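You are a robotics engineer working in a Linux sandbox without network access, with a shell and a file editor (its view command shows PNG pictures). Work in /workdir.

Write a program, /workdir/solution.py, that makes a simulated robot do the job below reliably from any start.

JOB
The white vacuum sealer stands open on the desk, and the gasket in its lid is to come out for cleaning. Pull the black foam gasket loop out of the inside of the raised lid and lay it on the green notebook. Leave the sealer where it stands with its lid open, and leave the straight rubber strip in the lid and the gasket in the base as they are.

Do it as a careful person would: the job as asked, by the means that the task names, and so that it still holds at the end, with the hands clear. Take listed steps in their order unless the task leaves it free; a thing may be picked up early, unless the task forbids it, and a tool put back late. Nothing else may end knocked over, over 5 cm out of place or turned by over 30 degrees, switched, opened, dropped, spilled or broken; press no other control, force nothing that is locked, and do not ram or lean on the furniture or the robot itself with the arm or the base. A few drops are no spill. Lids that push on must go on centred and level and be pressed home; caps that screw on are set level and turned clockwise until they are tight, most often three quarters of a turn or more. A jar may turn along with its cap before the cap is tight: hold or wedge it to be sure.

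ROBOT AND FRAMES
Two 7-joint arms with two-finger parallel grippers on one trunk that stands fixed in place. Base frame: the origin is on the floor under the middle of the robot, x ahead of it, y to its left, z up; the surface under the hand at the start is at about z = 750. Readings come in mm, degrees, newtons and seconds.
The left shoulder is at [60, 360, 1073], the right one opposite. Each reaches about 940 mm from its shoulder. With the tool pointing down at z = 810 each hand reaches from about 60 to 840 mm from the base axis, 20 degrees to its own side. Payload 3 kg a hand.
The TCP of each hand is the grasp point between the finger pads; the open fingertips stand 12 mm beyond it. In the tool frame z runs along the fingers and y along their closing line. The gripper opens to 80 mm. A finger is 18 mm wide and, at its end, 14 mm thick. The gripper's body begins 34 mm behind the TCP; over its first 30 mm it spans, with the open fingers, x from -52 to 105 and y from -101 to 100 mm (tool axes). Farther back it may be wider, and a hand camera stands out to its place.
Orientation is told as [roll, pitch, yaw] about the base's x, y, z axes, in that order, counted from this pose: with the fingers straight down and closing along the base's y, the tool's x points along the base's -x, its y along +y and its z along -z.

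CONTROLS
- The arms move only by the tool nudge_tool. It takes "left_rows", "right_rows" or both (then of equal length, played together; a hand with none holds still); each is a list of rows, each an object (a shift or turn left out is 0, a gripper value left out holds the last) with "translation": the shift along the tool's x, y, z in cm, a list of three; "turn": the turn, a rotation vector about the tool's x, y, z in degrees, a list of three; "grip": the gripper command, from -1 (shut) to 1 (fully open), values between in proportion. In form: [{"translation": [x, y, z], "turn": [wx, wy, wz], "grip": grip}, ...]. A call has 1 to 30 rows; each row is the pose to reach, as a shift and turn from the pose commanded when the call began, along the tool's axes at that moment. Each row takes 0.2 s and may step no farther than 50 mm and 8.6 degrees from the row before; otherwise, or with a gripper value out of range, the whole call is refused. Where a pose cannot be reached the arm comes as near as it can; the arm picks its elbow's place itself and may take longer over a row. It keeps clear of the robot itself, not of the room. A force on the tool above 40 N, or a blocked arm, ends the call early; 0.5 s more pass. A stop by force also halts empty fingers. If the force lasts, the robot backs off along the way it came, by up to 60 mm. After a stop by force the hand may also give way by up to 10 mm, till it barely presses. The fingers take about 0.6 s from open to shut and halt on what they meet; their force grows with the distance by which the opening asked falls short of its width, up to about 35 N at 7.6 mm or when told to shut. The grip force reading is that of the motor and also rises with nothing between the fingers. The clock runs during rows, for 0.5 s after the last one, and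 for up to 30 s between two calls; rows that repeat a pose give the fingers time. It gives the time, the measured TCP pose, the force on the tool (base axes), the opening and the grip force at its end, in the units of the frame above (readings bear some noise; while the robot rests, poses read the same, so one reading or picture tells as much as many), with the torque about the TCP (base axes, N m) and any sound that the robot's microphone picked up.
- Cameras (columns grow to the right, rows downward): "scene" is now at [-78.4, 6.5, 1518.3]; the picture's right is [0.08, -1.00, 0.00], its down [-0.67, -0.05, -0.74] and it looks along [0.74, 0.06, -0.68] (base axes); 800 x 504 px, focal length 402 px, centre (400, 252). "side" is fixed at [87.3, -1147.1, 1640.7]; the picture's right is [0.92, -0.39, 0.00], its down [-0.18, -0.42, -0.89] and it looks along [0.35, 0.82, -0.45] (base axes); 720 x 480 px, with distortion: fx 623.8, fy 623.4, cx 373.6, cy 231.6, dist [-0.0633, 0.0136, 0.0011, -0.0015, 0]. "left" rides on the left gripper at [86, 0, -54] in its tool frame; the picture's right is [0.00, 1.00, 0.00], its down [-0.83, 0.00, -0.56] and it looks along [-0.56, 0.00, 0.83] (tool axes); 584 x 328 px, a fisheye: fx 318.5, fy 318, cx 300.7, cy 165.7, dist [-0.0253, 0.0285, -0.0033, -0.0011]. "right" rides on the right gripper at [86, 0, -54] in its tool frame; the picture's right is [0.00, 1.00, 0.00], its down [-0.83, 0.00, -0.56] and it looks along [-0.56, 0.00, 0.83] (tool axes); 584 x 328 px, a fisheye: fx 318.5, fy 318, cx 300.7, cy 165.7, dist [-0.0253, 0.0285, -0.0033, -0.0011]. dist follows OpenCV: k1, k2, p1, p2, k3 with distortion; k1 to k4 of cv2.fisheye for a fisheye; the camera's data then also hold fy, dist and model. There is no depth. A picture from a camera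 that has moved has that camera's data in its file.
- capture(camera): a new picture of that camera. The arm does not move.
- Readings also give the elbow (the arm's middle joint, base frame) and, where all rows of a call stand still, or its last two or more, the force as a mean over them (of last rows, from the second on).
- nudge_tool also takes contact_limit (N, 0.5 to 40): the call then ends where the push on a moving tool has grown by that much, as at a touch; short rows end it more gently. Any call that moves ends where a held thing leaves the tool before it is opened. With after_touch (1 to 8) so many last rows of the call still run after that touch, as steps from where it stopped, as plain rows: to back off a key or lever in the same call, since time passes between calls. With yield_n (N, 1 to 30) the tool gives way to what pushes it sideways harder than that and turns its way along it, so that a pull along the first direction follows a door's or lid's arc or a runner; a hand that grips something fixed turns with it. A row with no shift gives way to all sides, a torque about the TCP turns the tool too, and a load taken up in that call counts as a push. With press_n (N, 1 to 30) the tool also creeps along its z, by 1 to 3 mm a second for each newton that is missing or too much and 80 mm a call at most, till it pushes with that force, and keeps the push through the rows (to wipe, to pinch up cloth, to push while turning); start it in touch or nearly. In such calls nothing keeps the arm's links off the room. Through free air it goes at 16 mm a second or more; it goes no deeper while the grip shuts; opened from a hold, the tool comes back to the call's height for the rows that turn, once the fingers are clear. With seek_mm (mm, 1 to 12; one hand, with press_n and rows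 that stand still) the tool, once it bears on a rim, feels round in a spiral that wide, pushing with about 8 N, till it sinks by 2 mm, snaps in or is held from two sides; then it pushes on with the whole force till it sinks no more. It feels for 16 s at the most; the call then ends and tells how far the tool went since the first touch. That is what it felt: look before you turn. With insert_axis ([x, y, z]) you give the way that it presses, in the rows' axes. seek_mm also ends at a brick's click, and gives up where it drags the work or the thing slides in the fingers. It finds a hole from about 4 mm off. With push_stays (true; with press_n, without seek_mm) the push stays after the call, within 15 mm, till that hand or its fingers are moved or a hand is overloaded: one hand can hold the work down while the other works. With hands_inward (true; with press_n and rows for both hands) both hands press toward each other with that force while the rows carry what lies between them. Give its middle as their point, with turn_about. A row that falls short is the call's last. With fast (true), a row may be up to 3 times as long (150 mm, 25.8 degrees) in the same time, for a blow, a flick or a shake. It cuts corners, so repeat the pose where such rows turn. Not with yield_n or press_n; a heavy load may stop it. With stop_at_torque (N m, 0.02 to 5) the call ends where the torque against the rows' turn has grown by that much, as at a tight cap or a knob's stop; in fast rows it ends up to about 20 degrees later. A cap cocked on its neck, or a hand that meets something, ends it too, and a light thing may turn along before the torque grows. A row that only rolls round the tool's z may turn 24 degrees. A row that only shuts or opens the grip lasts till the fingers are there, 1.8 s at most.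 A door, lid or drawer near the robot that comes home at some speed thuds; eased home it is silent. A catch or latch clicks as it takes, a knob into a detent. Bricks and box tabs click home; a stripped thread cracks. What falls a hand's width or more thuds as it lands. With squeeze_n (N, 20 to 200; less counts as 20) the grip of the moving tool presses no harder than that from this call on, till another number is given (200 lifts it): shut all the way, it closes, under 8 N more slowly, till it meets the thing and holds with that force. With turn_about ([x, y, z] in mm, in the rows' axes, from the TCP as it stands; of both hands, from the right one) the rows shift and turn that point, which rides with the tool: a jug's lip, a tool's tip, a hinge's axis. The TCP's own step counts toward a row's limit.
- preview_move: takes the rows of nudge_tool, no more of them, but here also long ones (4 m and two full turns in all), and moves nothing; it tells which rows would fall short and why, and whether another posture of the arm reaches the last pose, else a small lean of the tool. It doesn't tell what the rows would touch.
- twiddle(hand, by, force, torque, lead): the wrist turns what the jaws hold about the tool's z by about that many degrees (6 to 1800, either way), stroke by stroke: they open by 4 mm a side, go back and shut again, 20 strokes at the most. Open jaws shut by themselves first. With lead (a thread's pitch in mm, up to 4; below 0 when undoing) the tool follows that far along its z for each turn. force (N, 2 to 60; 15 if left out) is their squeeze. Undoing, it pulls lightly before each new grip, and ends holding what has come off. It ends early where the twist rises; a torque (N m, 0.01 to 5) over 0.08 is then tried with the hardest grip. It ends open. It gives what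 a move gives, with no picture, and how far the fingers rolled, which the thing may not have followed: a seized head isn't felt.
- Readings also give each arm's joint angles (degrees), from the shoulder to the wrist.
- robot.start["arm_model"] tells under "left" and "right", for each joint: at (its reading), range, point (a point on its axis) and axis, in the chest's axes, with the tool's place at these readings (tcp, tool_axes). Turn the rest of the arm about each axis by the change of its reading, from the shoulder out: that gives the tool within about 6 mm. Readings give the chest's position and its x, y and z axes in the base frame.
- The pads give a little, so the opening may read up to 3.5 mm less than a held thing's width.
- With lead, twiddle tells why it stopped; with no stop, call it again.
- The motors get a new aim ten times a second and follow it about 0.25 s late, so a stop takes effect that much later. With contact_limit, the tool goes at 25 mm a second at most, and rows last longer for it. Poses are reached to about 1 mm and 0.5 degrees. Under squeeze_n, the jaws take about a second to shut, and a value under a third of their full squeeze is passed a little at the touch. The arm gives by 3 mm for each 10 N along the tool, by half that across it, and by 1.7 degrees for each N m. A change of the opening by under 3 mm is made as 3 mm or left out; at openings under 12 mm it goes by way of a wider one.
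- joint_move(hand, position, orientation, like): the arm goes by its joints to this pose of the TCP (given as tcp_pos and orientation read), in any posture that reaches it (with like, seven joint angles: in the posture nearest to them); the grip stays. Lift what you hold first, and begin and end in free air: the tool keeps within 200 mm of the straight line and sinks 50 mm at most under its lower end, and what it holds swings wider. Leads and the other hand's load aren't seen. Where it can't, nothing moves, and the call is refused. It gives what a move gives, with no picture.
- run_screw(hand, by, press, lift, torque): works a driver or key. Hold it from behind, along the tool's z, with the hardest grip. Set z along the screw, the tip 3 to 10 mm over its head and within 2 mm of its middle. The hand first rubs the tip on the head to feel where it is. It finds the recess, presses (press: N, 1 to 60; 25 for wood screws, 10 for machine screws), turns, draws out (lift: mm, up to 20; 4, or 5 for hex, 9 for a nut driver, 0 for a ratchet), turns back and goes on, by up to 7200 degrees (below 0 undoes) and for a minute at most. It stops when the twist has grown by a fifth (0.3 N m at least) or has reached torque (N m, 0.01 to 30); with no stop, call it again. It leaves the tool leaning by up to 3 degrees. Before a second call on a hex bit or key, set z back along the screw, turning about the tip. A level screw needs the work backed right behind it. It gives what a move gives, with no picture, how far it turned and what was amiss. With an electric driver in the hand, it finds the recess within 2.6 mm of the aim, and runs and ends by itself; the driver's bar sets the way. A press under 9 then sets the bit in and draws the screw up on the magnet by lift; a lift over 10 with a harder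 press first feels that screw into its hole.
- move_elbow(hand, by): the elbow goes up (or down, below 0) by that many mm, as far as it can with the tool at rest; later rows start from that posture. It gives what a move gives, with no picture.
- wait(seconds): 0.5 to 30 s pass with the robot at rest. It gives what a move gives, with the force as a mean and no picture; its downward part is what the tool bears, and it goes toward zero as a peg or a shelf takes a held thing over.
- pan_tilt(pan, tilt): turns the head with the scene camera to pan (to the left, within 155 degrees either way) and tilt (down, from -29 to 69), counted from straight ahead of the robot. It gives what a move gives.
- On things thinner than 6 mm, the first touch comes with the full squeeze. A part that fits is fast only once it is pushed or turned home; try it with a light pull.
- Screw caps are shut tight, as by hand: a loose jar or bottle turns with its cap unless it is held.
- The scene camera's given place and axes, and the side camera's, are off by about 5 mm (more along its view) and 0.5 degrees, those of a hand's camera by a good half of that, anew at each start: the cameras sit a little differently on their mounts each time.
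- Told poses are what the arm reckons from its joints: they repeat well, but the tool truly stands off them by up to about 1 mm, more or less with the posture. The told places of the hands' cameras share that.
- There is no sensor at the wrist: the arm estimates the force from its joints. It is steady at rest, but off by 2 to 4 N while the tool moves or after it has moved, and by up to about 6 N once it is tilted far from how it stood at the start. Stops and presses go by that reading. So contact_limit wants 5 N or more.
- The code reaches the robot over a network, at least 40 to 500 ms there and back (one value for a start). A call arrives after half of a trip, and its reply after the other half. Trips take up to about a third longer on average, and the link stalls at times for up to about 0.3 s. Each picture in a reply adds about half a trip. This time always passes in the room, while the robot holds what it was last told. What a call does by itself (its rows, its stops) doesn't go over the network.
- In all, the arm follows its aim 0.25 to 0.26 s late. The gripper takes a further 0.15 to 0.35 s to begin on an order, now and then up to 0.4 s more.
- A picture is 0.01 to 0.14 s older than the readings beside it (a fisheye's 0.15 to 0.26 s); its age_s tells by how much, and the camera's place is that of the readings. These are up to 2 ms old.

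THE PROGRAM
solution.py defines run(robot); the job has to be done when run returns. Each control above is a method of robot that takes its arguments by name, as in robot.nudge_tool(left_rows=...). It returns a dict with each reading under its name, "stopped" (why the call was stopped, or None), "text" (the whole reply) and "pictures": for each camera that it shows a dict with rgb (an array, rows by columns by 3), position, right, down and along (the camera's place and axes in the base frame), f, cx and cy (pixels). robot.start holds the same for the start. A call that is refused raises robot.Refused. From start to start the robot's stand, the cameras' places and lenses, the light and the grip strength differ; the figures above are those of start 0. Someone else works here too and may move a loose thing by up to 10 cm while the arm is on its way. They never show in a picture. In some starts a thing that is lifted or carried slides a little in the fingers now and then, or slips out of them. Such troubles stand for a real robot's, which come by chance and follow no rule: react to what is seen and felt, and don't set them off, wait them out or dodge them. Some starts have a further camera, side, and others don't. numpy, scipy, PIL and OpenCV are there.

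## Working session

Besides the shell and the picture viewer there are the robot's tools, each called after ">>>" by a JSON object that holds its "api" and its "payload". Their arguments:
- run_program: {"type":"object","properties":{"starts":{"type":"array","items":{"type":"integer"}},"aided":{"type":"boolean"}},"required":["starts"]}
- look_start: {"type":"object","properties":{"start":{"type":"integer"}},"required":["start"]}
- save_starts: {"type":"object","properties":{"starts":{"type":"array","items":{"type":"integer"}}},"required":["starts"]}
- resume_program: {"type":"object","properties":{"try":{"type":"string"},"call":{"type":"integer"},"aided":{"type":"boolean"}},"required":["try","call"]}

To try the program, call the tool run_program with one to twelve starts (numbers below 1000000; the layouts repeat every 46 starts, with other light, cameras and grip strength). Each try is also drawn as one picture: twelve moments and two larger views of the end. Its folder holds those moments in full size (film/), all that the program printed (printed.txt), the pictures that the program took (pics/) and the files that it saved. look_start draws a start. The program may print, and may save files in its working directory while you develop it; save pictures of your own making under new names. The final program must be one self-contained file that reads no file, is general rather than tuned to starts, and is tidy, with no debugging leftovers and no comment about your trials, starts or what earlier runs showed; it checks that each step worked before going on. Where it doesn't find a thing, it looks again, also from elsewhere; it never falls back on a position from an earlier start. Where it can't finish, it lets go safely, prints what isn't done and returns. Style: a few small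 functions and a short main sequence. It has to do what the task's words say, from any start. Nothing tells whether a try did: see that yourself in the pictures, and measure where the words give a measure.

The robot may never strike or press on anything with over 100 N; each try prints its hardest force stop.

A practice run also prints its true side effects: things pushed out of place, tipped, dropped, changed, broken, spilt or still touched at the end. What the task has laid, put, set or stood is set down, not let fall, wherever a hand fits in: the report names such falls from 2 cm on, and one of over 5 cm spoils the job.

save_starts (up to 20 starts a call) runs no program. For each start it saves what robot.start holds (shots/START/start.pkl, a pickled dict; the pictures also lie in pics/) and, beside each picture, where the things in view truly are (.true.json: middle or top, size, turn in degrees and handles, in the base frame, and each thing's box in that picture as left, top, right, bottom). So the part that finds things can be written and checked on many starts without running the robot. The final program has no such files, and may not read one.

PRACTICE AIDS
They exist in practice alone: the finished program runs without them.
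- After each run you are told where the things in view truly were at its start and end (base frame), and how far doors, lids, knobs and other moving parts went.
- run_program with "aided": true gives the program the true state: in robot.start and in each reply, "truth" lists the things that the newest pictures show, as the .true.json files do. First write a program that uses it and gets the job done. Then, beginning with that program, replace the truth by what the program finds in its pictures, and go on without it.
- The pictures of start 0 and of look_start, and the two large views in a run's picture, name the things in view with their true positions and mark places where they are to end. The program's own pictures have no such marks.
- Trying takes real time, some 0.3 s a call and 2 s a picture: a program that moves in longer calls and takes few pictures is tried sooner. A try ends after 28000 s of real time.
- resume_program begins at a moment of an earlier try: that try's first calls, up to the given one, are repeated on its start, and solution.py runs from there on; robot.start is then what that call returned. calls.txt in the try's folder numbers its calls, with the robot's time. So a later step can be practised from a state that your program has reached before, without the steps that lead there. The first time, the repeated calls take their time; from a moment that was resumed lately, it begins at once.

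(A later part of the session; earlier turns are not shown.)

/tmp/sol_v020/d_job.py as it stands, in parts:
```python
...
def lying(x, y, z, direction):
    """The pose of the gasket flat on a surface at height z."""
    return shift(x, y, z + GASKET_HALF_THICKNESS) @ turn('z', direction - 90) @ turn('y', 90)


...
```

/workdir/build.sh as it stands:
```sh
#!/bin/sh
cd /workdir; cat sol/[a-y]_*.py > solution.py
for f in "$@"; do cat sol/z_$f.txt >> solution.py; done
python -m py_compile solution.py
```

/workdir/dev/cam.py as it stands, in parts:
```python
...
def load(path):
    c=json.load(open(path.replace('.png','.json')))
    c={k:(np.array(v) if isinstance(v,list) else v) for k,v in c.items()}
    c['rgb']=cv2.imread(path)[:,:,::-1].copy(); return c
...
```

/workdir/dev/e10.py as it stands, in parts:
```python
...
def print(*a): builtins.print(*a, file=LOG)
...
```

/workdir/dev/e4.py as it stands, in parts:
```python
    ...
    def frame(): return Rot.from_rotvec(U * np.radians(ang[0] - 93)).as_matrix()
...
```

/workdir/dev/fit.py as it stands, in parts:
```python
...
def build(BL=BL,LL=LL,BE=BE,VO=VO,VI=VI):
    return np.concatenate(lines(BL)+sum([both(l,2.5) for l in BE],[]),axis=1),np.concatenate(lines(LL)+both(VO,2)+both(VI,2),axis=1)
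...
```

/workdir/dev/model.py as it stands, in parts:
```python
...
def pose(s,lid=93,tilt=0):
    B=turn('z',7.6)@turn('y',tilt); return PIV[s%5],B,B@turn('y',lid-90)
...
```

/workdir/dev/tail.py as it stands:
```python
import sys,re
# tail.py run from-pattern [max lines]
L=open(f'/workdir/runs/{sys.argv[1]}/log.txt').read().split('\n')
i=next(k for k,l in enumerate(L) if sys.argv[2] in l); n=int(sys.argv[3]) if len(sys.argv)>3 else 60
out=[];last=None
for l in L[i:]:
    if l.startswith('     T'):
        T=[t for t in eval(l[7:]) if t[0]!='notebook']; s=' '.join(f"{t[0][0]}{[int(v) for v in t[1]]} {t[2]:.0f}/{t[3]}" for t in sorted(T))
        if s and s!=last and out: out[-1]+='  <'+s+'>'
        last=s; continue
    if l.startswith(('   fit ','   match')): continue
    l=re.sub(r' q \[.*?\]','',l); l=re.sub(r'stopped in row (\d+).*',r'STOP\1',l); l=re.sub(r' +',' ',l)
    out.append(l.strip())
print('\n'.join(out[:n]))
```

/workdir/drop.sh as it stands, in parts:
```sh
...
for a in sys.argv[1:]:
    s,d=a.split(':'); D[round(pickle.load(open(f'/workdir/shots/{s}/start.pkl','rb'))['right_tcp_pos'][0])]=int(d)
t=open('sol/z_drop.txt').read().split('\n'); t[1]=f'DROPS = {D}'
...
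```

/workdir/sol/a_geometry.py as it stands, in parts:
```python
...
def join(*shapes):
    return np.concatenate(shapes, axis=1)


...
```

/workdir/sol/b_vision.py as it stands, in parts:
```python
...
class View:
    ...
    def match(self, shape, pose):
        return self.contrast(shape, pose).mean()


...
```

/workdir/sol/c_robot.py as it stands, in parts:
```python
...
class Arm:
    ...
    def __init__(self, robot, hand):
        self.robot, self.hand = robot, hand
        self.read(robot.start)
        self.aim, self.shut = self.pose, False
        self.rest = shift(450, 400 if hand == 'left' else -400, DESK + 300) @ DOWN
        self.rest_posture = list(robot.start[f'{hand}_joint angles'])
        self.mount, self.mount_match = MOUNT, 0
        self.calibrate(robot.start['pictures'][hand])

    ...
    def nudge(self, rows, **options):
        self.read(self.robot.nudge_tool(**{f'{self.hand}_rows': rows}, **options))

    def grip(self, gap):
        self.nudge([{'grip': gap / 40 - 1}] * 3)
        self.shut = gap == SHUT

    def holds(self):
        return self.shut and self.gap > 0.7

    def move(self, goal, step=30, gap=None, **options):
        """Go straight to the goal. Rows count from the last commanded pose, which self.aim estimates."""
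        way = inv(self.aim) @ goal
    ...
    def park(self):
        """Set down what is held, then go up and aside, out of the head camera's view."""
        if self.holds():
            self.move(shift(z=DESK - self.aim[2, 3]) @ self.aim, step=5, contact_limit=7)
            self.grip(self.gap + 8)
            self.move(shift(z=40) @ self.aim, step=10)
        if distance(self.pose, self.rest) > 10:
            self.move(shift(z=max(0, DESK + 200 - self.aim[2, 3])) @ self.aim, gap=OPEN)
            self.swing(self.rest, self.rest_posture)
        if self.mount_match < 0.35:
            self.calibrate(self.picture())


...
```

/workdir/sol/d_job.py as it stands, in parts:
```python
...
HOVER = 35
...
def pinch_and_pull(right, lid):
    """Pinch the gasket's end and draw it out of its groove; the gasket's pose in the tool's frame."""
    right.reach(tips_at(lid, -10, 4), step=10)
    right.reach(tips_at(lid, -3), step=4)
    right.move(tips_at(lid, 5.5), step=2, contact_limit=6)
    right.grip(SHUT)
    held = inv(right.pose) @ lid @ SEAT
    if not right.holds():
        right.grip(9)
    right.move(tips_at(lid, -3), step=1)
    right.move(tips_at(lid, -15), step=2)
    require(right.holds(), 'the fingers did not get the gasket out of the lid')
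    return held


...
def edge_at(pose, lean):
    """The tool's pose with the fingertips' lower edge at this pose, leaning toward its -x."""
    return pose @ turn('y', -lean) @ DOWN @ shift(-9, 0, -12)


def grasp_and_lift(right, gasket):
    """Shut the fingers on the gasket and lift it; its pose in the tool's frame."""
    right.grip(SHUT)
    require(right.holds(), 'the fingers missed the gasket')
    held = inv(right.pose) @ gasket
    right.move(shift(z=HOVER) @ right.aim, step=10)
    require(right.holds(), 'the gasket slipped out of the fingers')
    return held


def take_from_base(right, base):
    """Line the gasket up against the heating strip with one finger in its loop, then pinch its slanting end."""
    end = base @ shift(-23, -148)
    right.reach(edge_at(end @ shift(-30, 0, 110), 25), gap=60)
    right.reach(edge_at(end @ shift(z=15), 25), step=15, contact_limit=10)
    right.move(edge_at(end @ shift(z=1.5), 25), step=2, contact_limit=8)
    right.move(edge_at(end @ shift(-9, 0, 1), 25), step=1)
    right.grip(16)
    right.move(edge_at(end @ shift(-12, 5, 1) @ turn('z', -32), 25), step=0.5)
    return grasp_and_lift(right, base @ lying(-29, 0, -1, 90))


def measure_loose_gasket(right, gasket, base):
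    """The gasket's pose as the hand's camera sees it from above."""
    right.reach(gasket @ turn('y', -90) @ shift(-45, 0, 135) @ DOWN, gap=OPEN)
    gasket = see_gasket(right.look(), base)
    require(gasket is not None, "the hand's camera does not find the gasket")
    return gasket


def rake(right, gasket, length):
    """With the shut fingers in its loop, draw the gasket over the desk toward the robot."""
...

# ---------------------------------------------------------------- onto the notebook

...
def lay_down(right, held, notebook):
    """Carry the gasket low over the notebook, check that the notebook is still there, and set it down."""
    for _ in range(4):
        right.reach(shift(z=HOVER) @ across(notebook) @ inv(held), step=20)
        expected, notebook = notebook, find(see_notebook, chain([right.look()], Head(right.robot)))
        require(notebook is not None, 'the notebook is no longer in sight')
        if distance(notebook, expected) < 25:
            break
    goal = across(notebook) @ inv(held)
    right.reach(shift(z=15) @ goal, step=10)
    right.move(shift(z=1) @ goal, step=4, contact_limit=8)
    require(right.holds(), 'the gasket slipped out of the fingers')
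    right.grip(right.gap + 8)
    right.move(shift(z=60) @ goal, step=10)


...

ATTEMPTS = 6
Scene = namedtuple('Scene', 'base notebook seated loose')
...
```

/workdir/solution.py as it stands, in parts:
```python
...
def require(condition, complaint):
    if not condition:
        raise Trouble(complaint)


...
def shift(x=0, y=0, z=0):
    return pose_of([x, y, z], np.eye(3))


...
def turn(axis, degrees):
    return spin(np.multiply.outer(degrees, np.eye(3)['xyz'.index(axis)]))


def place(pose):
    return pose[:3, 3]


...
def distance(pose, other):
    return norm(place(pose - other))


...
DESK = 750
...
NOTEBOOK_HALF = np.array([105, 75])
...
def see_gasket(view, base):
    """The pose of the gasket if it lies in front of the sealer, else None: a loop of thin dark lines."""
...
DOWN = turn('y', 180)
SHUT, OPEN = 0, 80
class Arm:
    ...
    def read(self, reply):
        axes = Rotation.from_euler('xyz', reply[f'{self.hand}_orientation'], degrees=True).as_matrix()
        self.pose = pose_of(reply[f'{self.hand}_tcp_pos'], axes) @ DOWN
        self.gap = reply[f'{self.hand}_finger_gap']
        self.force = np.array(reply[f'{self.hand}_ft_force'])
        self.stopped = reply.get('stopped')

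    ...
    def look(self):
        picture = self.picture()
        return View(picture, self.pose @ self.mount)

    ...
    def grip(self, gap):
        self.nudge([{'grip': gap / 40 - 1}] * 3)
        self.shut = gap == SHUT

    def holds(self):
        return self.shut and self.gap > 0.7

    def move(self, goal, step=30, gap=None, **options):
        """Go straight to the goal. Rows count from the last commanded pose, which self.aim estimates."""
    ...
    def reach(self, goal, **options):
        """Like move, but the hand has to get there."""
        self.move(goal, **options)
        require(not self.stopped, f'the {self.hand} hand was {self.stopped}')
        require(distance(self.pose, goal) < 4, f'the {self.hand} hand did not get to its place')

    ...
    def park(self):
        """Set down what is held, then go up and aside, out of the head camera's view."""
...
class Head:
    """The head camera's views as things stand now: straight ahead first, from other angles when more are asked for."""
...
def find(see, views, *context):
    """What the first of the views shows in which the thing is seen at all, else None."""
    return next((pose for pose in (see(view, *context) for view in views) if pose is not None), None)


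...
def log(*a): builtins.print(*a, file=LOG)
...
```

```bash
cd /workdir && python dev/tail.py $(ls runs | tail -1) "fit_sealer" 34 | tail -26
```

```text
l 102.6 [669. 17.2 924.1] F [-0.8 -1.6 1.7] gap 80.2  <u[723, 15, 786] -82/0 v[720, 12, 768] -82/0>
l 103.9 [669. 17.7 924.2] F [-0.7 -1.7 1.5] gap 80.2
fit_sealer [751.1 2.4 783.8] rv[0. 0. 7.2] lid 9.6 0.27
l 107.1 [696.4 5.5 854.7] F [-2.7 -1.9 0.7] gap 60.0
l 108.4 [696.3 5.5 854.2] F [-3.2 -2.5 0.6] gap 60.0
fit_sealer [751. 2.7 784.1] rv[ 0.3 -0.1 7.4] lid 9.5 0.25
l 112.0 [696.4 6.4 949.4] F [-1.3 -1.5 1.4] gap 80.2
l 114.9 [ 449.7 400.4 1050.3] F [-1.9 -2.1 1.2] gap 80.2
r 118.6 [ 721. -151. 907.5] F [-0.9 0.7 0.4] gap 60.0
r 123.4 [ 750.4 -146.6 812.6] F [-0.8 -0.3 1.1] gap 60.0
r 125.7 [ 750.6 -146.6 800.8] F [0.3 0.1 1.6] gap 60.0  <u[723, 15, 786] -82/1 v[720, 12, 768] -82/0>
r 128.6 [ 741.2 -148.5 798.1] F [-0.7 0.2 0.3] gap 60.0  <u[723, 15, 786] -83/0 v[720, 12, 768] -82/0>
r 130.8 [ 741.2 -148.6 798.2] F [-0.2 0.2 0.9] gap 15.6  <u[719, -2, 788] -80/1 v[720, 12, 768] -82/0>
r 134.4 [ 737.4 -145. 799.3] F [0.2 0.1 2.6] gap 15.6  <u[737, -1, 788] -87/4 v[721, 12, 768] -82/3>
r 136.3 [ 737.5 -145.2 800.1] F [-0.3 1.8 3.4] gap 1.9  <u[717, -4, 795] -80/5 v[721, 12, 768] -82/3>
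r 138.7 [ 737.6 -144.6 833.6] F [-0.6 0.7 -0.9] gap 1.9  <u[718, -4, 826] -81/5 v[720, 12, 768] -82/0>
r 143.5 [ 378.5 -194.5 814.4] F [-0.2 1.2 -1. ] gap 1.5  <u[497, -116, 806] -145/5>
r 144.8 [ 378.7 -194.2 814.5] F [-0.1 1.1 -0.9] gap 1.5
PRINT Trouble: the notebook is no longer in sight
r 159.2 [ 378.8 -194.3 779.9] F [-0.2 0.3 0. ] gap 1.9 STOP9  <u[498, -116, 773] -145/5>
r 161.1 [ 378.9 -194.1 780.2] F [-0.1 0.1 0.3] gap 9.5  <u[502, -116, 766] -145/1>
r 162.8 [ 378.9 -194.4 819.7] F [-0.5 -0.2 -0.7] gap 9.5  <u[502, -116, 766] -145/0>
r 164.6 [ 378.9 -192.8 950.1] F [-0.7 1.2 -0.3] gap 79.4
r 170.3 [ 449.5 -399.8 1049.7] F [-0.5 -0.1 -0.7] gap 79.4
PRINT Not done: the gasket has not been laid on the notebook.
```

```bash
cd /workdir && python - <<'P'
d=open('sol/d_job.py').read()
a=d.index('def take_from_base'); b=d.index('def measure_loose_gasket')
d=d[:a]+d[a:b].replace(', 25)',', 28)').replace("-32)","-28)")+d[b:]
d=d.replace('''        expected, notebook = notebook, find(see_notebook, chain([right.look()], Head(right.robot)))
        require(notebook is not None, 'the notebook is no longer in sight')
        if distance(notebook, expected) < 25:
            break
''','''        expected, seen = notebook, find(see_notebook, chain([right.look()], Head(right.robot)))
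        notebook = expected if seen is None else seen
        if distance(notebook, expected) < 25:
            break
''')
open('sol/d_job.py','w').write(d)
P
./build.sh debug; sed -i 's/^ATTEMPTS = 6/ATTEMPTS = 3/' solution.py; sed -n 30,44p runs/020_start24/calls.txt | tr '\n' ';'; grep -n "T \[" runs/020_start24/log.txt | sed -n 4,12p | cut -c1-120
```

```text
30 45.3 s nudge_tool;31 47.8 s nudge_tool;32 49.7 s nudge_tool;33 51.3 s nudge_tool;34 53.0 s nudge_tool;35 54.5 s nudge_tool;36 56.2 s nudge_tool;37 57.9 s nudge_tool;38 60.9 s joint_move;39 62.2 s nudge_tool;40 65.0 s joint_move;41 66.1 s pan_tilt;42 67.3 s wait;43 67.4 s capture;44 68.8 s pan_tilt;26:     T [('upper fo', [805.0, 17.0, 809.0], -82.0, 82), ('vacuum s', [769.0, 12.0, 768.0], -82.0, 1)]
37:     T [('upper fo', [806.0, 17.0, 809.0], -82.0, 81), ('vacuum s', [769.0, 12.0, 768.0], -82.0, 1)]
39:     T [('upper fo', [806.0, 17.0, 808.0], -82.0, 81), ('vacuum s', [769.0, 12.0, 768.0], -82.0, 1)]
41:     T [('upper fo', [798.0, 17.0, 809.0], -82.0, 81), ('vacuum s', [769.0, 12.0, 768.0], -82.0, 1)]
43:     T [('upper fo', [786.0, 15.0, 810.0], -82.0, 81), ('vacuum s', [769.0, 12.0, 768.0], -82.0, 1)]
45:     T [('upper fo', [786.0, 15.0, 809.0], -82.0, 81), ('vacuum s', [770.0, 12.0, 768.0], -82.0, 0)]
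47:     T [('upper fo', [787.0, 15.0, 808.0], -82.0, 81), ('vacuum s', [770.0, 12.0, 768.0], -82.0, 0)]
50:     T [('upper fo', [765.0, 13.0, 796.0], -82.0, 90), ('vacuum s', [770.0, 12.0, 768.0], -82.0, 0)]
65:     T [('upper fo', [766.0, 14.0, 796.0], -82.0, 90), ('vacuum s', [770.0, 12.0, 768.0], -82.0, 0)]
```

>>> {"api": "resume_program", "payload": {"try": "020_start24", "call": 40, "aided": true}}

```text
start 24: the program ran to its end; ended at 245 s after 80 calls; force stops 0; side effects: none; picture: runs/024_start24/film.png
truly, at the start (base frame, mm): sealer lid middle [813.0, 18.0, 815.0], turned to 93.0 degrees (shut 0.0, open 93.0); escape key middle [712.0, 387.0, 861.0], slid to -0.0 (shut 0.0, open 3.0); function one key middle [733.0, 355.0, 861.0], slid to -0.0 (shut 0.0, open 3.0); function two key middle [743.0, 339.0, 861.0], slid to -0.0 (shut 0.0, open 3.0); grave key middle [708.0, 384.0, 840.0], slid to -0.0 (shut 0.0, open 3.0); function three key middle [753.0, 323.0, 861.0], slid to -0.0 (shut 0.0, open 3.0); one key middle [718.0, 368.0, 840.0], slid to -0.0 (shut 0.0, open 3.0); two key middle [728.0, 352.0, 840.0], slid to -0.0 (shut 0.0, open 3.0); three key middle [738.0, 336.0, 840.0], slid to -0.0 (shut 0.0, open 3.0); function four key middle [763.0, 307.0, 861.0], slid to -0.0 (shut 0.0, open 3.0); tab key middle [707.0, 378.0, 822.0], slid to -0.0 (shut 0.0, open 3.0); four key middle [749.0, 320.0, 840.0], slid to -0.0 (shut 0.0, open 3.0); q key middle [719.0, 358.0, 822.0], slid to -0.0 (shut 0.0, open 3.0); w key middle [730.0, 342.0, 822.0], slid to -0.0 (shut 0.0, open 3.0); five key middle [759.0, 304.0, 840.0], slid to -0.0 (shut 0.0, open 3.0); function five key middle [778.0, 283.0, 861.0], slid to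 -0.0 (shut 0.0, open 3.0)
truly, at the end (base frame, mm): sealer lid middle [817.0, 18.0, 813.0], turned to 100.0 degrees (shut 0.0, open 93.0); new sealing strip length middle [550.0, -474.0, 753.0], turned to -0.0 degrees (shut 0.0, open 50.0); escape key middle [712.0, 387.0, 861.0], slid to -0.0 (shut 0.0, open 3.0); pink mouse left button middle [620.0, 389.0, 774.0], slid to -0.0 (shut 0.0, open 1.0); grave key middle [708.0, 384.0, 840.0], slid to -0.0 (shut 0.0, open 3.0); new sealing strip length middle [550.0, -516.0, 753.0], turned to -0.0 degrees (shut 0.0, open 50.0); pink mouse middle [629.0, 355.0, 769.0], turned -8.0 degrees; pink mouse right button middle [648.0, 385.0, 774.0], slid to -0.0 (shut 0.0, open 1.0); one key middle [718.0, 368.0, 840.0], slid to -0.0 (shut 0.0, open 3.0); function one key middle [733.0, 355.0, 861.0], slid to -0.0 (shut 0.0, open 3.0); tab key middle [707.0, 378.0, 822.0], slid to -0.0 (shut 0.0, open 3.0); new sealing strip length middle [550.0, -558.0, 753.0], turned to 0.0 degrees (shut 0.0, open 50.0); two key middle [728.0, 352.0, 840.0], slid to -0.0 (shut 0.0, open 3.0); round mouse mat middle [618.0, 317.0, 751.0], turned -90.0 degrees; function two key middle [743.0, 339.0, 861.0], slid to -0.0 (shut 0.0, open 3.0); steel screw dish middle [612.0, -515.0, 760.0], turned -90.0 degrees
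truly, parts that move: sealer lid turns from 0 (shut) to 93 (open) degrees: 93 at the start, 93 to 100 on the way, 100 at the end; escape key slides from 0 (shut) to 3 (open) mm: -0 at the start, -0 to -0 on the way, -0 at the end; function one key slides from 0 (shut) to 3 (open) mm: -0 at the start, -0 to -0 on the way, -0 at the end; function two key slides from 0 (shut) to 3 (open) mm: -0 at the start, -0 to -0 on the way, -0 at the end; grave key slides from 0 (shut) to 3 (open) mm: -0 at the start, -0 to -0 on the way, -0 at the end; function three key slides from 0 (shut) to 3 (open) mm: -0 at the start, -0 to -0 on the way, -0 at the end; one key slides from 0 (shut) to 3 (open) mm: -0 at the start, -0 to -0 on the way, -0 at the end; two key slides from 0 (shut) to 3 (open) mm: -0 at the start, -0 to -0 on the way, -0 at the end
Trouble: the fingers missed the gasket
Trouble: the fingers missed the gasket
Trouble: the fingers missed the gasket
Not done: the gasket has not been laid on the notebook.
```

```bash
cd /workdir && python dev/tail.py $(ls runs | tail -1) "fit_sealer" 110 | grep -v "^l \|see_gasket False" | head -64
```

```text
fit_sealer [807.1 8.8 784. ] rv[0. 0. 7.8] lid 5.4 0.27
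fit_sealer [799. 14.9 782.9] rv[0. 0. 7.7] lid 10.0 0.20
fit_sealer [798.4 16.3 783.6] rv[0. 0. 7.8] lid 9.8 0.19
r 103.7 [ 769.8 -138.6 908.7] F [0.3 0.9 1.9] gap 59.7
r 108.5 [ 798.2 -133.7 814. ] F [0.4 0.6 3.7] gap 59.7
r 110.5 [ 798.3 -133.5 800. ] F [1.1 1.1 2.9] gap 59.7  <u[763, 13, 796] -82/102 v[770, 12, 768] -82/0>
r 113.2 [ 789.9 -134.6 799.9] F [1.5 1.8 3. ] gap 59.7  <u[740, 10, 785] -82/166 v[770, 12, 768] -82/0>
r 114.8 [ 789.9 -134.6 799.6] F [1.6 1.8 2.9] gap 15.4
r 117.7 [ 785.6 -131.6 799.1] F [0.5 1.7 2.6] gap 15.4
r 119.3 [ 785.5 -131.5 799. ] F [0.4 1.6 2.7] gap 0.0
PRINT Trouble: the fingers missed the gasket
r 121.2 [ 785.4 -131.3 950. ] F [1.5 0.3 1.2] gap 79.7
r 123.8 [ 450. -400.1 1050.6] F [2.3 0.9 1.7] gap 79.7
fit_sealer [806. 7.8 784. ] rv[0. 0. 7.7] lid 8.0 0.24
fit_sealer [798.8 16.7 782.8] rv[0. 0. 7.6] lid 9.8 0.20
fit_sealer [798.5 17.6 783.5] rv[-0. -0. 7.8] lid 9.2 0.20
r 163.8 [ 768.5 -135.6 908.9] F [0.2 2.1 2.3] gap 59.7
r 168.5 [ 797.3 -131.9 813.7] F [0.5 1.1 4.3] gap 59.7
r 170.5 [ 798.5 -131.8 800.1] F [1. 0.5 3.7] gap 59.7
r 173.2 [ 789.1 -132.8 799.2] F [ 0.7 -0.2 3.4] gap 59.7
r 175.0 [ 788.7 -133.2 799.1] F [0.6 0.4 2.5] gap 16.2
r 177.9 [ 785.5 -130.1 799.2] F [0.7 0.5 2.4] gap 16.2
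r 179.5 [ 785.4 -129.8 799.2] F [0.7 0.5 2.4] gap 0.0
PRINT Trouble: the fingers missed the gasket
r 181.4 [ 785. -130.1 949.4] F [ 1.8 -0.6 3.4] gap 79.7
r 184.0 [ 449.6 -400.2 1050.4] F [1. 0.2 1.3] gap 79.7
fit_sealer [806.2 7.7 784. ] rv[0. 0. 7.8] lid 7.1 0.23
fit_sealer [798.4 17.5 783.4] rv[0. 0. 7.6] lid 9.1 0.20
fit_sealer [798.3 17.8 783.6] rv[ 0.1 -0. 7.8] lid 9.1 0.20
r 225.2 [ 768.5 -135.9 908.4] F [ 1. -0.7 2.2] gap 59.7
r 229.8 [ 797.5 -131.8 813.4] F [0. 0. 3.9] gap 59.7
r 231.9 [ 797.9 -131.9 799. ] F [-0.8 0.9 3.8] gap 59.7
r 234.5 [ 789.5 -132.9 799.5] F [0.4 1.4 4. ] gap 59.7
r 236.2 [ 789.5 -132.9 799.3] F [0.5 1.5 3.9] gap 15.7
r 239.0 [ 784.6 -129.2 799.8] F [-0.1 0.2 2.6] gap 15.7
r 240.7 [ 784.6 -129.1 799.7] F [0. 0.2 2.5] gap 0.0
PRINT Trouble: the fingers missed the gasket
r 242.5 [ 785. -129.4 949.7] F [0.7 0.2 2.4] gap 79.7
r 245.1 [ 449.4 -400.4 1050. ] F [2.1 0.1 1.7] gap 79.7
PRINT Not done: the gasket has not been laid on the notebook.
```

```bash
cd /workdir && python - <<'P'
d=open('sol/d_job.py').read()
a=d.index('def grasp_and_lift'); b=d.index('# ---------------------------------------------------------------- onto the notebook')
d=d[:a]+'''def rake(right, start, length):
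    """Lower the edge of the shut fingers to the start pose and draw it along that pose's -x."""
    right.reach(edge_at(start @ shift(-20, 0, 110), 16), gap=SHUT)
    right.reach(edge_at(start @ shift(z=18), 16), step=15, contact_limit=10)
    right.move(edge_at(start, 16), step=2, contact_limit=9)
    right.move(edge_at(start @ shift(-length), 16), step=5, contact_limit=9)
    right.move(shift(z=60) @ right.aim)


def lift(right, gasket):
    """Lift the gasket, which is in the shut fingers; its pose in the tool's frame."""
    require(right.holds(), 'the fingers missed the gasket')
    held = inv(right.pose) @ gasket
    right.move(shift(z=HOVER) @ right.aim, step=10)
    require(right.holds(), 'the gasket slipped out of the fingers')
    return held


def take_from_base(right, base):
    """Line the gasket up against the heating strip with one finger in its loop, and pinch its slanting end."""
    end = base @ shift(-23, -148)
    right.reach(edge_at(end @ shift(-30, 0, 110), 28), gap=60)
    right.reach(edge_at(end @ shift(z=15), 28), step=15, contact_limit=10)
    right.move(edge_at(end @ shift(z=1.5), 28), step=2, contact_limit=8)
    right.move(edge_at(end @ shift(-9, 0, 1), 28), step=1)
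    right.grip(16)
    right.move(edge_at(end @ shift(-12, 5, 1) @ turn('z', -28), 28), step=0.5)
    right.grip(SHUT)
    if not right.holds():
        rake(right, base @ shift(-38, 0, 2.5), 45)  # In front of the strip it can only be brushed onto the desk.
    return lift(right, base @ lying(-29, 0, -1, 90))


def measure_loose_gasket(right, gasket, base):
    """The gasket's pose as the hand's camera sees it from above."""
    right.reach(gasket @ turn('y', -90) @ shift(-45, 0, 135) @ DOWN, gap=OPEN)
    gasket = see_gasket(right.look(), base)
    require(gasket is not None, "the hand's camera does not find the gasket")
    return gasket


def take_from_desk(right, gasket, base):
    """Take the gasket by its middle, after drawing it away from the sealer if the hand needs room."""
    gasket = measure_loose_gasket(right, gasket, base)
    lacking = place(inv(base) @ gasket)[0] + 122
    if lacking > 0:
        rake(right, gasket @ turn('y', -90) @ shift(-1, 0, -1.5), lacking + 14)
        gasket = measure_loose_gasket(right, shift(*-lacking * base[:3, 0]) @ gasket, base)
        require(place(inv(base) @ gasket)[0] < -118, 'the gasket is still too near the sealer')
    grasp = gasket @ turn('y', -90) @ turn('z', 90) @ shift(z=9) @ DOWN
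    right.reach(shift(z=110) @ grasp, gap=55)
    right.reach(shift(z=26) @ grasp, contact_limit=10)
    right.move(shift(z=-4) @ grasp, step=3, contact_limit=8)
    right.move(shift(z=1.5) @ right.pose)
    right.grip(SHUT)
    return lift(right, shift(z=right.pose[2, 3] - grasp[2, 3] - 1) @ gasket)


'''+d[b:]
open('sol/d_job.py','w').write(d)
P
./build.sh debug; sed -i 's/^ATTEMPTS = 6/ATTEMPTS = 4/' solution.py
```

```text
(no output)
```

>>> {"api": "resume_program", "payload": {"try": "020_start24", "call": 40, "aided": true}}

```text
start 24: the program ran to its end; ended at 364 s after 126 calls; force stops 0; side effects: none; picture: runs/025_start24/film.png
truly, at the start (base frame, mm): sealer lid middle [813.0, 18.0, 815.0], turned to 93.0 degrees (shut 0.0, open 93.0); escape key middle [712.0, 387.0, 861.0], slid to -0.0 (shut 0.0, open 3.0); function one key middle [733.0, 355.0, 861.0], slid to -0.0 (shut 0.0, open 3.0); function two key middle [743.0, 339.0, 861.0], slid to -0.0 (shut 0.0, open 3.0); grave key middle [708.0, 384.0, 840.0], slid to -0.0 (shut 0.0, open 3.0); function three key middle [753.0, 323.0, 861.0], slid to -0.0 (shut 0.0, open 3.0); one key middle [718.0, 368.0, 840.0], slid to -0.0 (shut 0.0, open 3.0); two key middle [728.0, 352.0, 840.0], slid to -0.0 (shut 0.0, open 3.0); three key middle [738.0, 336.0, 840.0], slid to -0.0 (shut 0.0, open 3.0); function four key middle [763.0, 307.0, 861.0], slid to -0.0 (shut 0.0, open 3.0); tab key middle [707.0, 378.0, 822.0], slid to -0.0 (shut 0.0, open 3.0); four key middle [749.0, 320.0, 840.0], slid to -0.0 (shut 0.0, open 3.0); q key middle [719.0, 358.0, 822.0], slid to -0.0 (shut 0.0, open 3.0); w key middle [730.0, 342.0, 822.0], slid to -0.0 (shut 0.0, open 3.0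); five key middle [759.0, 304.0, 840.0], slid to -0.0 (shut 0.0, open 3.0); function five key middle [778.0, 283.0, 861.0], slid to -0.0 (shut 0.0, open 3.0)
truly, at the end (base frame, mm): sealer lid middle [817.0, 18.0, 813.0], turned to 100.0 degrees (shut 0.0, open 93.0); new sealing strip length middle [550.0, -474.0, 753.0], turned to -0.0 degrees (shut 0.0, open 50.0); escape key middle [712.0, 387.0, 861.0], slid to -0.0 (shut 0.0, open 3.0); pink mouse left button middle [620.0, 389.0, 774.0], slid to -0.0 (shut 0.0, open 1.0); grave key middle [708.0, 384.0, 840.0], slid to -0.0 (shut 0.0, open 3.0); new sealing strip length middle [550.0, -516.0, 753.0], turned to -0.0 degrees (shut 0.0, open 50.0); pink mouse middle [629.0, 355.0, 769.0], turned -8.0 degrees; pink mouse right button middle [648.0, 385.0, 774.0], slid to -0.0 (shut 0.0, open 1.0); one key middle [718.0, 368.0, 840.0], slid to -0.0 (shut 0.0, open 3.0); function one key middle [733.0, 355.0, 861.0], slid to -0.0 (shut 0.0, open 3.0); tab key middle [707.0, 378.0, 822.0], slid to -0.0 (shut 0.0, open 3.0); new sealing strip length middle [550.0, -558.0, 753.0], turned to 0.0 degrees (shut 0.0, open 50.0); two key middle [728.0, 352.0, 840.0], slid to -0.0 (shut 0.0, open 3.0); round mouse mat middle [618.0, 317.0, 751.0], turned -90.0 degrees; function two key middle [743.0, 339.0, 861.0], slid to -0.0 (shut 0.0, open 3.0); steel screw dish middle [612.0, -515.0, 760.0], turned -90.0 degrees
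truly, parts that move: sealer lid turns from 0 (shut) to 93 (open) degrees: 93 at the start, 93 to 100 on the way, 100 at the end; escape key slides from 0 (shut) to 3 (open) mm: -0 at the start, -0 to -0 on the way, -0 at the end; function one key slides from 0 (shut) to 3 (open) mm: -0 at the start, -0 to -0 on the way, -0 at the end; function two key slides from 0 (shut) to 3 (open) mm: -0 at the start, -0 to -0 on the way, -0 at the end; grave key slides from 0 (shut) to 3 (open) mm: -0 at the start, -0 to -0 on the way, -0 at the end; function three key slides from 0 (shut) to 3 (open) mm: -0 at the start, -0 to -0 on the way, -0 at the end; one key slides from 0 (shut) to 3 (open) mm: -0 at the start, -0 to -0 on the way, -0 at the end; two key slides from 0 (shut) to 3 (open) mm: -0 at the start, -0 to -0 on the way, -0 at the end
Trouble: the fingers missed the gasket
Trouble: the fingers missed the gasket
Trouble: the fingers missed the gasket
Trouble: the fingers missed the gasket
Not done: the gasket has not been laid on the notebook.
```

```bash
cd /workdir && python dev/tail.py $(ls runs | tail -1) "fit_sealer" 130 | grep "<\|PRINT\|STOP\|see_gasket \[" | head -40
```

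```text
l 91.9 [707.6 5.3 924.3] F [0.1 1.1 0.3] gap 79.9  <u[765, 13, 796] -82/90 v[770, 12, 768] -82/0>
r 113.8 [ 798.5 -133.9 800.1] F [1.5 1.1 3.4] gap 59.7  <u[763, 13, 796] -82/101 v[770, 12, 768] -82/0>
r 116.5 [ 788.7 -134.6 799.6] F [1. 1.5 2.6] gap 59.7  <u[739, 10, 785] -82/166 v[770, 12, 768] -82/0>
r 134.0 [721.3 5.1 800.3] F [1.7 0.1 2.5] gap 0.0  <u[730, 9, 763] -82/90 v[770, 12, 768] -82/0>
PRINT Trouble: the fingers missed the gasket
r 195.0 [ 787.9 -145.6 799.7] F [0.6 1.6 2.6] gap 16.2  <v[770, 12, 768] -82/0>
r 198.7 [748. -5.6 909.8] F [1. 0. 2.6] gap 0.0  <u[730, 9, 763] -82/90 v[770, 12, 768] -82/0>
PRINT Trouble: the fingers missed the gasket
PRINT Trouble: the fingers missed the gasket
PRINT Trouble: the fingers missed the gasket
PRINT Not done: the gasket has not been laid on the notebook.
```

```bash
cd /workdir && python - <<'P'
d=open('sol/d_job.py').read()
a=d.index('def rake('); b=d.index('def lift(')
d=d[:a]+'''def rake(right, start, lean, *path):
    """Lower the edge of the shut fingers to the start pose and draw it lightly along a path of (x, z) from there."""
    right.reach(edge_at(start @ shift(-20, 0, 110), lean), gap=SHUT)
    right.reach(edge_at(start @ shift(z=18), lean), step=15, contact_limit=10)
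    for x, z in ((0, 0), *path):
        right.move(edge_at(start @ shift(x, 0, z), lean), step=3, contact_limit=9)
    right.move(shift(z=60) @ right.aim)


'''+d[b:]
d=d.replace('''    if not right.holds():
        rake(right, base @ shift(-38, 0, 2.5), 45)  # In front of the strip it can only be brushed onto the desk.
''','''    if not right.holds():  # It may be on or against the sealer's front: brush it from there onto the desk.
        rake(right, base @ shift(-38, 0, 2.5), 28, (-32, 0), (-31, -12), (-65, -15))
''')
d=d.replace("shift(-1, 0, -1.5), lacking + 14)","shift(-1, 0, -1.5), 16, (-lacking - 14, 0))")
open('sol/d_job.py','w').write(d)
P
./build.sh debug; sed -i 's/^ATTEMPTS = 6/ATTEMPTS = 3/' solution.py
```

```text
(no output)
```

>>> {"api": "resume_program", "payload": {"try": "020_start24", "call": 40, "aided": true}}

```text
start 24: the program ran to its end; ended at 216 s after 67 calls; force stops 0; side effects: none; picture: runs/026_start24/film.png
truly, at the start (base frame, mm): sealer lid middle [813.0, 18.0, 815.0], turned to 93.0 degrees (shut 0.0, open 93.0); escape key middle [712.0, 387.0, 861.0], slid to -0.0 (shut 0.0, open 3.0); function one key middle [733.0, 355.0, 861.0], slid to -0.0 (shut 0.0, open 3.0); function two key middle [743.0, 339.0, 861.0], slid to -0.0 (shut 0.0, open 3.0); grave key middle [708.0, 384.0, 840.0], slid to -0.0 (shut 0.0, open 3.0); function three key middle [753.0, 323.0, 861.0], slid to -0.0 (shut 0.0, open 3.0); one key middle [718.0, 368.0, 840.0], slid to -0.0 (shut 0.0, open 3.0); two key middle [728.0, 352.0, 840.0], slid to -0.0 (shut 0.0, open 3.0); three key middle [738.0, 336.0, 840.0], slid to -0.0 (shut 0.0, open 3.0); function four key middle [763.0, 307.0, 861.0], slid to -0.0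 (shut 0.0, open 3.0); tab key middle [707.0, 378.0, 822.0], slid to -0.0 (shut 0.0, open 3.0); four key middle [749.0, 320.0, 840.0], slid to -0.0 (shut 0.0, open 3.0); q key middle [719.0, 358.0, 822.0], slid to -0.0 (shut 0.0, open 3.0); w key middle [730.0, 342.0, 822.0], slid to -0.0 (shut 0.0, open 3.0); five key middle [759.0, 304.0, 840.0], slid to -0.0 (shut 0.0, open 3.0); function five key middle [778.0, 283.0, 861.0], slid to -0.0 (shut 0.0, open 3.0)
truly, at the end (base frame, mm): sealer lid middle [817.0, 18.0, 813.0], turned to 100.0 degrees (shut 0.0, open 93.0); new sealing strip length middle [550.0, -474.0, 753.0], turned to -0.0 degrees (shut 0.0, open 50.0); escape key middle [712.0, 387.0, 861.0], slid to -0.0 (shut 0.0, open 3.0); pink mouse left button middle [620.0, 389.0, 774.0], slid to -0.0 (shut 0.0, open 1.0); grave key middle [708.0, 384.0, 840.0], slid to -0.0 (shut 0.0, open 3.0); new sealing strip length middle [550.0, -516.0, 753.0], turned to -0.0 degrees (shut 0.0, open 50.0); pink mouse middle [629.0, 355.0, 769.0], turned -8.0 degrees; pink mouse right button middle [648.0, 385.0, 774.0], slid to -0.0 (shut 0.0, open 1.0); one key middle [718.0, 368.0, 840.0], slid to -0.0 (shut 0.0, open 3.0); function one key middle [733.0, 355.0, 861.0], slid to -0.0 (shut 0.0, open 3.0); tab key middle [707.0, 378.0, 822.0], slid to -0.0 (shut 0.0, open 3.0); new sealing strip length middle [550.0, -558.0, 753.0], turned to 0.0 degrees (shut 0.0, open 50.0); two key middle [728.0, 352.0, 840.0], slid to -0.0 (shut 0.0, open 3.0); round mouse mat middle [618.0, 317.0, 751.0], turned -90.0 degrees; function two key middle [743.0, 339.0, 861.0], slid to -0.0 (shut 0.0, open 3.0); steel screw dish middle [612.0, -515.0, 760.0], turned -90.0 degrees
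truly, parts that move: sealer lid turns from 0 (shut) to 93 (open) degrees: 93 at the start, 93 to 100 on the way, 100 at the end; escape key slides from 0 (shut) to 3 (open) mm: -0 at the start, -0 to -0 on the way, -0 at the end; function one key slides from 0 (shut) to 3 (open) mm: -0 at the start, -0 to -0 on the way, -0 at the end; function two key slides from 0 (shut) to 3 (open) mm: -0 at the start, -0 to -0 on the way, -0 at the end; grave key slides from 0 (shut) to 3 (open) mm: -0 at the start, -0 to -0 on the way, -0 at the end; function three key slides from 0 (shut) to 3 (open) mm: -0 at the start, -0 to -0 on the way, -0 at the end; one key slides from 0 (shut) to 3 (open) mm: -0 at the start, -0 to -0 on the way, -0 at the end; two key slides from 0 (shut) to 3 (open) mm: -0 at the start, -0 to -0 on the way, -0 at the end
Trouble: the fingers missed the gasket
Done: the gasket lies on the notebook and the sealer stands open.
```

```bash
cd /workdir && python dev/tail.py $(ls runs | tail -1) "fit_sealer" 130 | grep "<\|PRINT\|STOP\|see_gasket \[" | head -40
```

```text
l 93.4 [707.3 5.6 924. ] F [ 1.2 -1.2 0.3] gap 79.9  <u[765, 13, 796] -82/90 v[770, 12, 768] -82/0>
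r 126.2 [746.9 -18.3 911.3] F [1.2 1. 2.3] gap 0.0  <u[739, 10, 785] -82/166 v[770, 12, 768] -82/0>
r 135.6 [735.5 -20. 800.3] F [2.4 1.1 3.1] gap 0.0  <u[713, 7, 753] -82/0 v[770, 12, 768] -82/0>
r 137.2 [736. -19.6 792.5] F [2.2 0.6 3.9] gap 0.0 STOP4
PRINT Trouble: the fingers missed the gasket
see_gasket [717.9 -1.4 753. ] 97
see_gasket [706.9 5.2 753. ] 98
r 171.9 [711.2 6. 765.8] F [-0.1 -1.5 4.1] gap 0.0  <u[713, 7, 753] -82/1 v[770, 12, 768] -82/0>
r 175.3 [673.5 0.9 765.5] F [1.9 1.4 2.9] gap 0.0  <u[676, 2, 753] -83/0 v[770, 12, 768] -82/0>
see_gasket [673.2 0.8 753. ] 98
r 194.4 [673.6 1.2 762.3] F [ 0.1 -0.1 2.9] gap 54.5 STOP10
r 197.1 [673.8 1.2 763.3] F [0.1 0. 2.4] gap 14.3  <u[674, 2, 753] -82/0 v[770, 12, 768] -82/0>
r 198.5 [673.4 0.7 798.1] F [ 0.2 -0.3 2. ] gap 14.3  <u[674, 2, 788] -82/0 v[770, 12, 768] -82/0>
r 202.0 [ 544.7 -129.7 810.2] F [0.8 0.5 1.6] gap 14.3  <u[547, -129, 800] -148/1 v[770, 12, 768] -82/0>
r 203.2 [ 544.9 -129.5 810.4] F [0.9 0.5 1.8] gap 14.3  <u[547, -129, 800] -148/0 v[770, 12, 768] -82/0>
r 204.8 [ 540.9 -122.2 790.4] F [ 1.2 -0.3 1.3] gap 14.3  <u[544, -122, 780] -148/0 v[770, 12, 768] -82/0>
r 206.3 [ 540.9 -122.3 776.9] F [ 1.6 -0.5 1.6] gap 14.3  <u[544, -122, 767] -148/0 v[770, 12, 768] -82/0>
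r 207.9 [ 540.9 -122.3 776.9] F [ 1.6 -0.5 1.7] gap 22.7  <u[544, -122, 766] -148/0 v[770, 12, 768] -82/0>
r 209.8 [ 540.8 -123.2 835.1] F [0.3 0.4 1.2] gap 22.7  <u[543, -123, 825] -148/0 v[770, 12, 768] -82/0>
r 211.2 [ 540.5 -123.2 950.2] F [ 0.7 -0.3 -0.3] gap 79.9  <u[545, -121, 766] -148/0 v[770, 12, 768] -82/0>
see_gasket [ 557.4 -129.5 753. ] 32
PRINT Done: the gasket lies on the notebook and the sealer stands open.
```

```bash
cd /workdir && python - <<'P'
import glob,re
for d in sorted(glob.glob('runs/01[89]_start*')):
    L=open(d+'/log.txt').read().split('\n'); seq=[]; gap=None
    for l in L:
        m=re.match(r'r \S+ \[\s*(\S+)\s+(\S+)\s+(\S+)\s*\].*gap (\S+)',l)
        if m: gap=float(m[4]); z=float(m[3])
        if l.startswith('     T'):
            for t in eval(l[7:]):
                if t[0]=='upper fo' and t[1][0]<640: seq.append(f'{z:.0f}/{gap:.0f}:{t[1][2]:.0f}')
    print(d[5:],' '.join(seq[-6:]))
P
python - <<'P'
c=open('/workdir/sol/c_robot.py').read()
c=c.replace("        self.aim, self.shut = self.pose, False\n","        self.aim, self.shut, self.open_gap = self.pose, False, self.gap\n")
c=c.replace('''    def grip(self, gap):
        self.nudge([{'grip': gap / 40 - 1}] * 3)
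        self.shut = gap == SHUT
''','''    def grip(self, gap):
        self.shut, self.open_gap = gap == SHUT, self.gap
        self.nudge([{'grip': gap / 40 - 1}] * 3)

    def let_go(self):
        """Open as wide as before the grip, since the foam springs back, and rise."""
        self.grip(self.open_gap + 2)
        self.move(shift(z=60) @ self.aim, step=10)
''')
c=c.replace('''            self.grip(self.gap + 8)
            self.move(shift(z=40) @ self.aim, step=10)
''','''            self.let_go()
''')
open('/workdir/sol/c_robot.py','w').write(c)
d=open('/workdir/sol/d_job.py').read()
d=d.replace('''    right.grip(right.gap + 8)
    right.move(shift(z=60) @ goal, step=10)
''','''    right.let_go()
''').replace("        right.grip(9)\n","        right.grip(9)\n")
open('/workdir/sol/d_job.py','w').write(d)
P
```

```text
018_start10 814/2:802 794/2:782 780/2:768 780/10:766 950/80:766
018_start11 815/2:804 815/2:804 795/2:784 780/2:769 780/10:766 951/80:766
019_start12 813/2:803 794/2:784 780/2:770 780/10:766 950/80:766
019_start13 814/2:794 794/2:774 780/2:768 780/10:767 838/10:766 950/80:766
019_start14 815/2:793 815/2:793 795/2:773 781/2:767 781/10:766 950/80:766
019_start15 814/2:803 794/2:783 780/2:770 780/10:766 950/80:766
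019_start16 814/2:799 814/2:798 794/2:779 780/2:766 780/10:766 950/80:766
019_start17 815/2:804 815/2:805 794/2:784 781/2:771 781/10:766 950/80:766
019_start18 814/2:803 794/2:783 780/2:769 780/10:766 950/80:766 1050/80:766
019_start19 
019_start20 814/2:800 793/2:780 780/2:767 780/10:766 950/80:766
019_start21 814/2:802 794/2:782 780/2:769 781/10:766 950/80:766 1050/80:766
019_start22 815/2:802 795/2:783 780/2:768 780/10:766 950/80:766
019_start23 815/1:794 815/1:794 795/1:774 781/1:768 780/9:766 950/80:766
```

```bash
cd /workdir && cat > sol/z_move.txt <<'P'

MOVES = {}
_survey = survey
def survey(left, right):
    scene = _survey(left, right)
    what = MOVES.pop(round(left.robot.start['right_tcp_pos'][0]), None)
    if what is None: return scene
    log('PRINT test move', what); kind, dx, dy = what
    if kind == 's': return scene._replace(base=shift(dx, dy) @ scene.base)
    x, y, _ = place(scene.notebook); u = np.sign([dx, dy]); off = 30 * u[::-1] * (kind == 't')
    p = np.array([x - 10, y]) - u * (NOTEBOOK_HALF + 32) + off
    at = lambda p, z: shift(*p, DESK + z) @ DOWN
    right.move(at(p, 100), gap=SHUT); right.move(at(p, 17), step=10, contact_limit=10)
    right.move(at(p + [dx, dy] + 20 * u, 17), step=8); right.move(shift(*-10 * u, 50) @ right.aim); right.park()
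    return scene
P
cat > move.sh <<'P'
#!/bin/sh
# move.sh start:kind:dx:dy ...
cd /workdir; ./build.sh debug move
python - "$@" <<'Q'
import sys,pickle
D={}
for a in sys.argv[1:]:
    s,k,x,y=a.split(':'); D[round(pickle.load(open(f'/workdir/shots/{s}/start.pkl','rb'))['right_tcp_pos'][0])]=(k,int(x),int(y))
t=open('solution.py').read().replace('MOVES = {}',f'MOVES = {D}'); open('solution.py','w').write(t); print(D)
Q
P
chmod +x move.sh; ./move.sh 5:n:-95:0 6:t:0:90 7:s:70:-70 8:s:-90:30
```

```text
{489: ('n', -95, 0), 531: ('t', 0, 90), 539: ('s', 70, -70), 596: ('s', -90, 30)}
```

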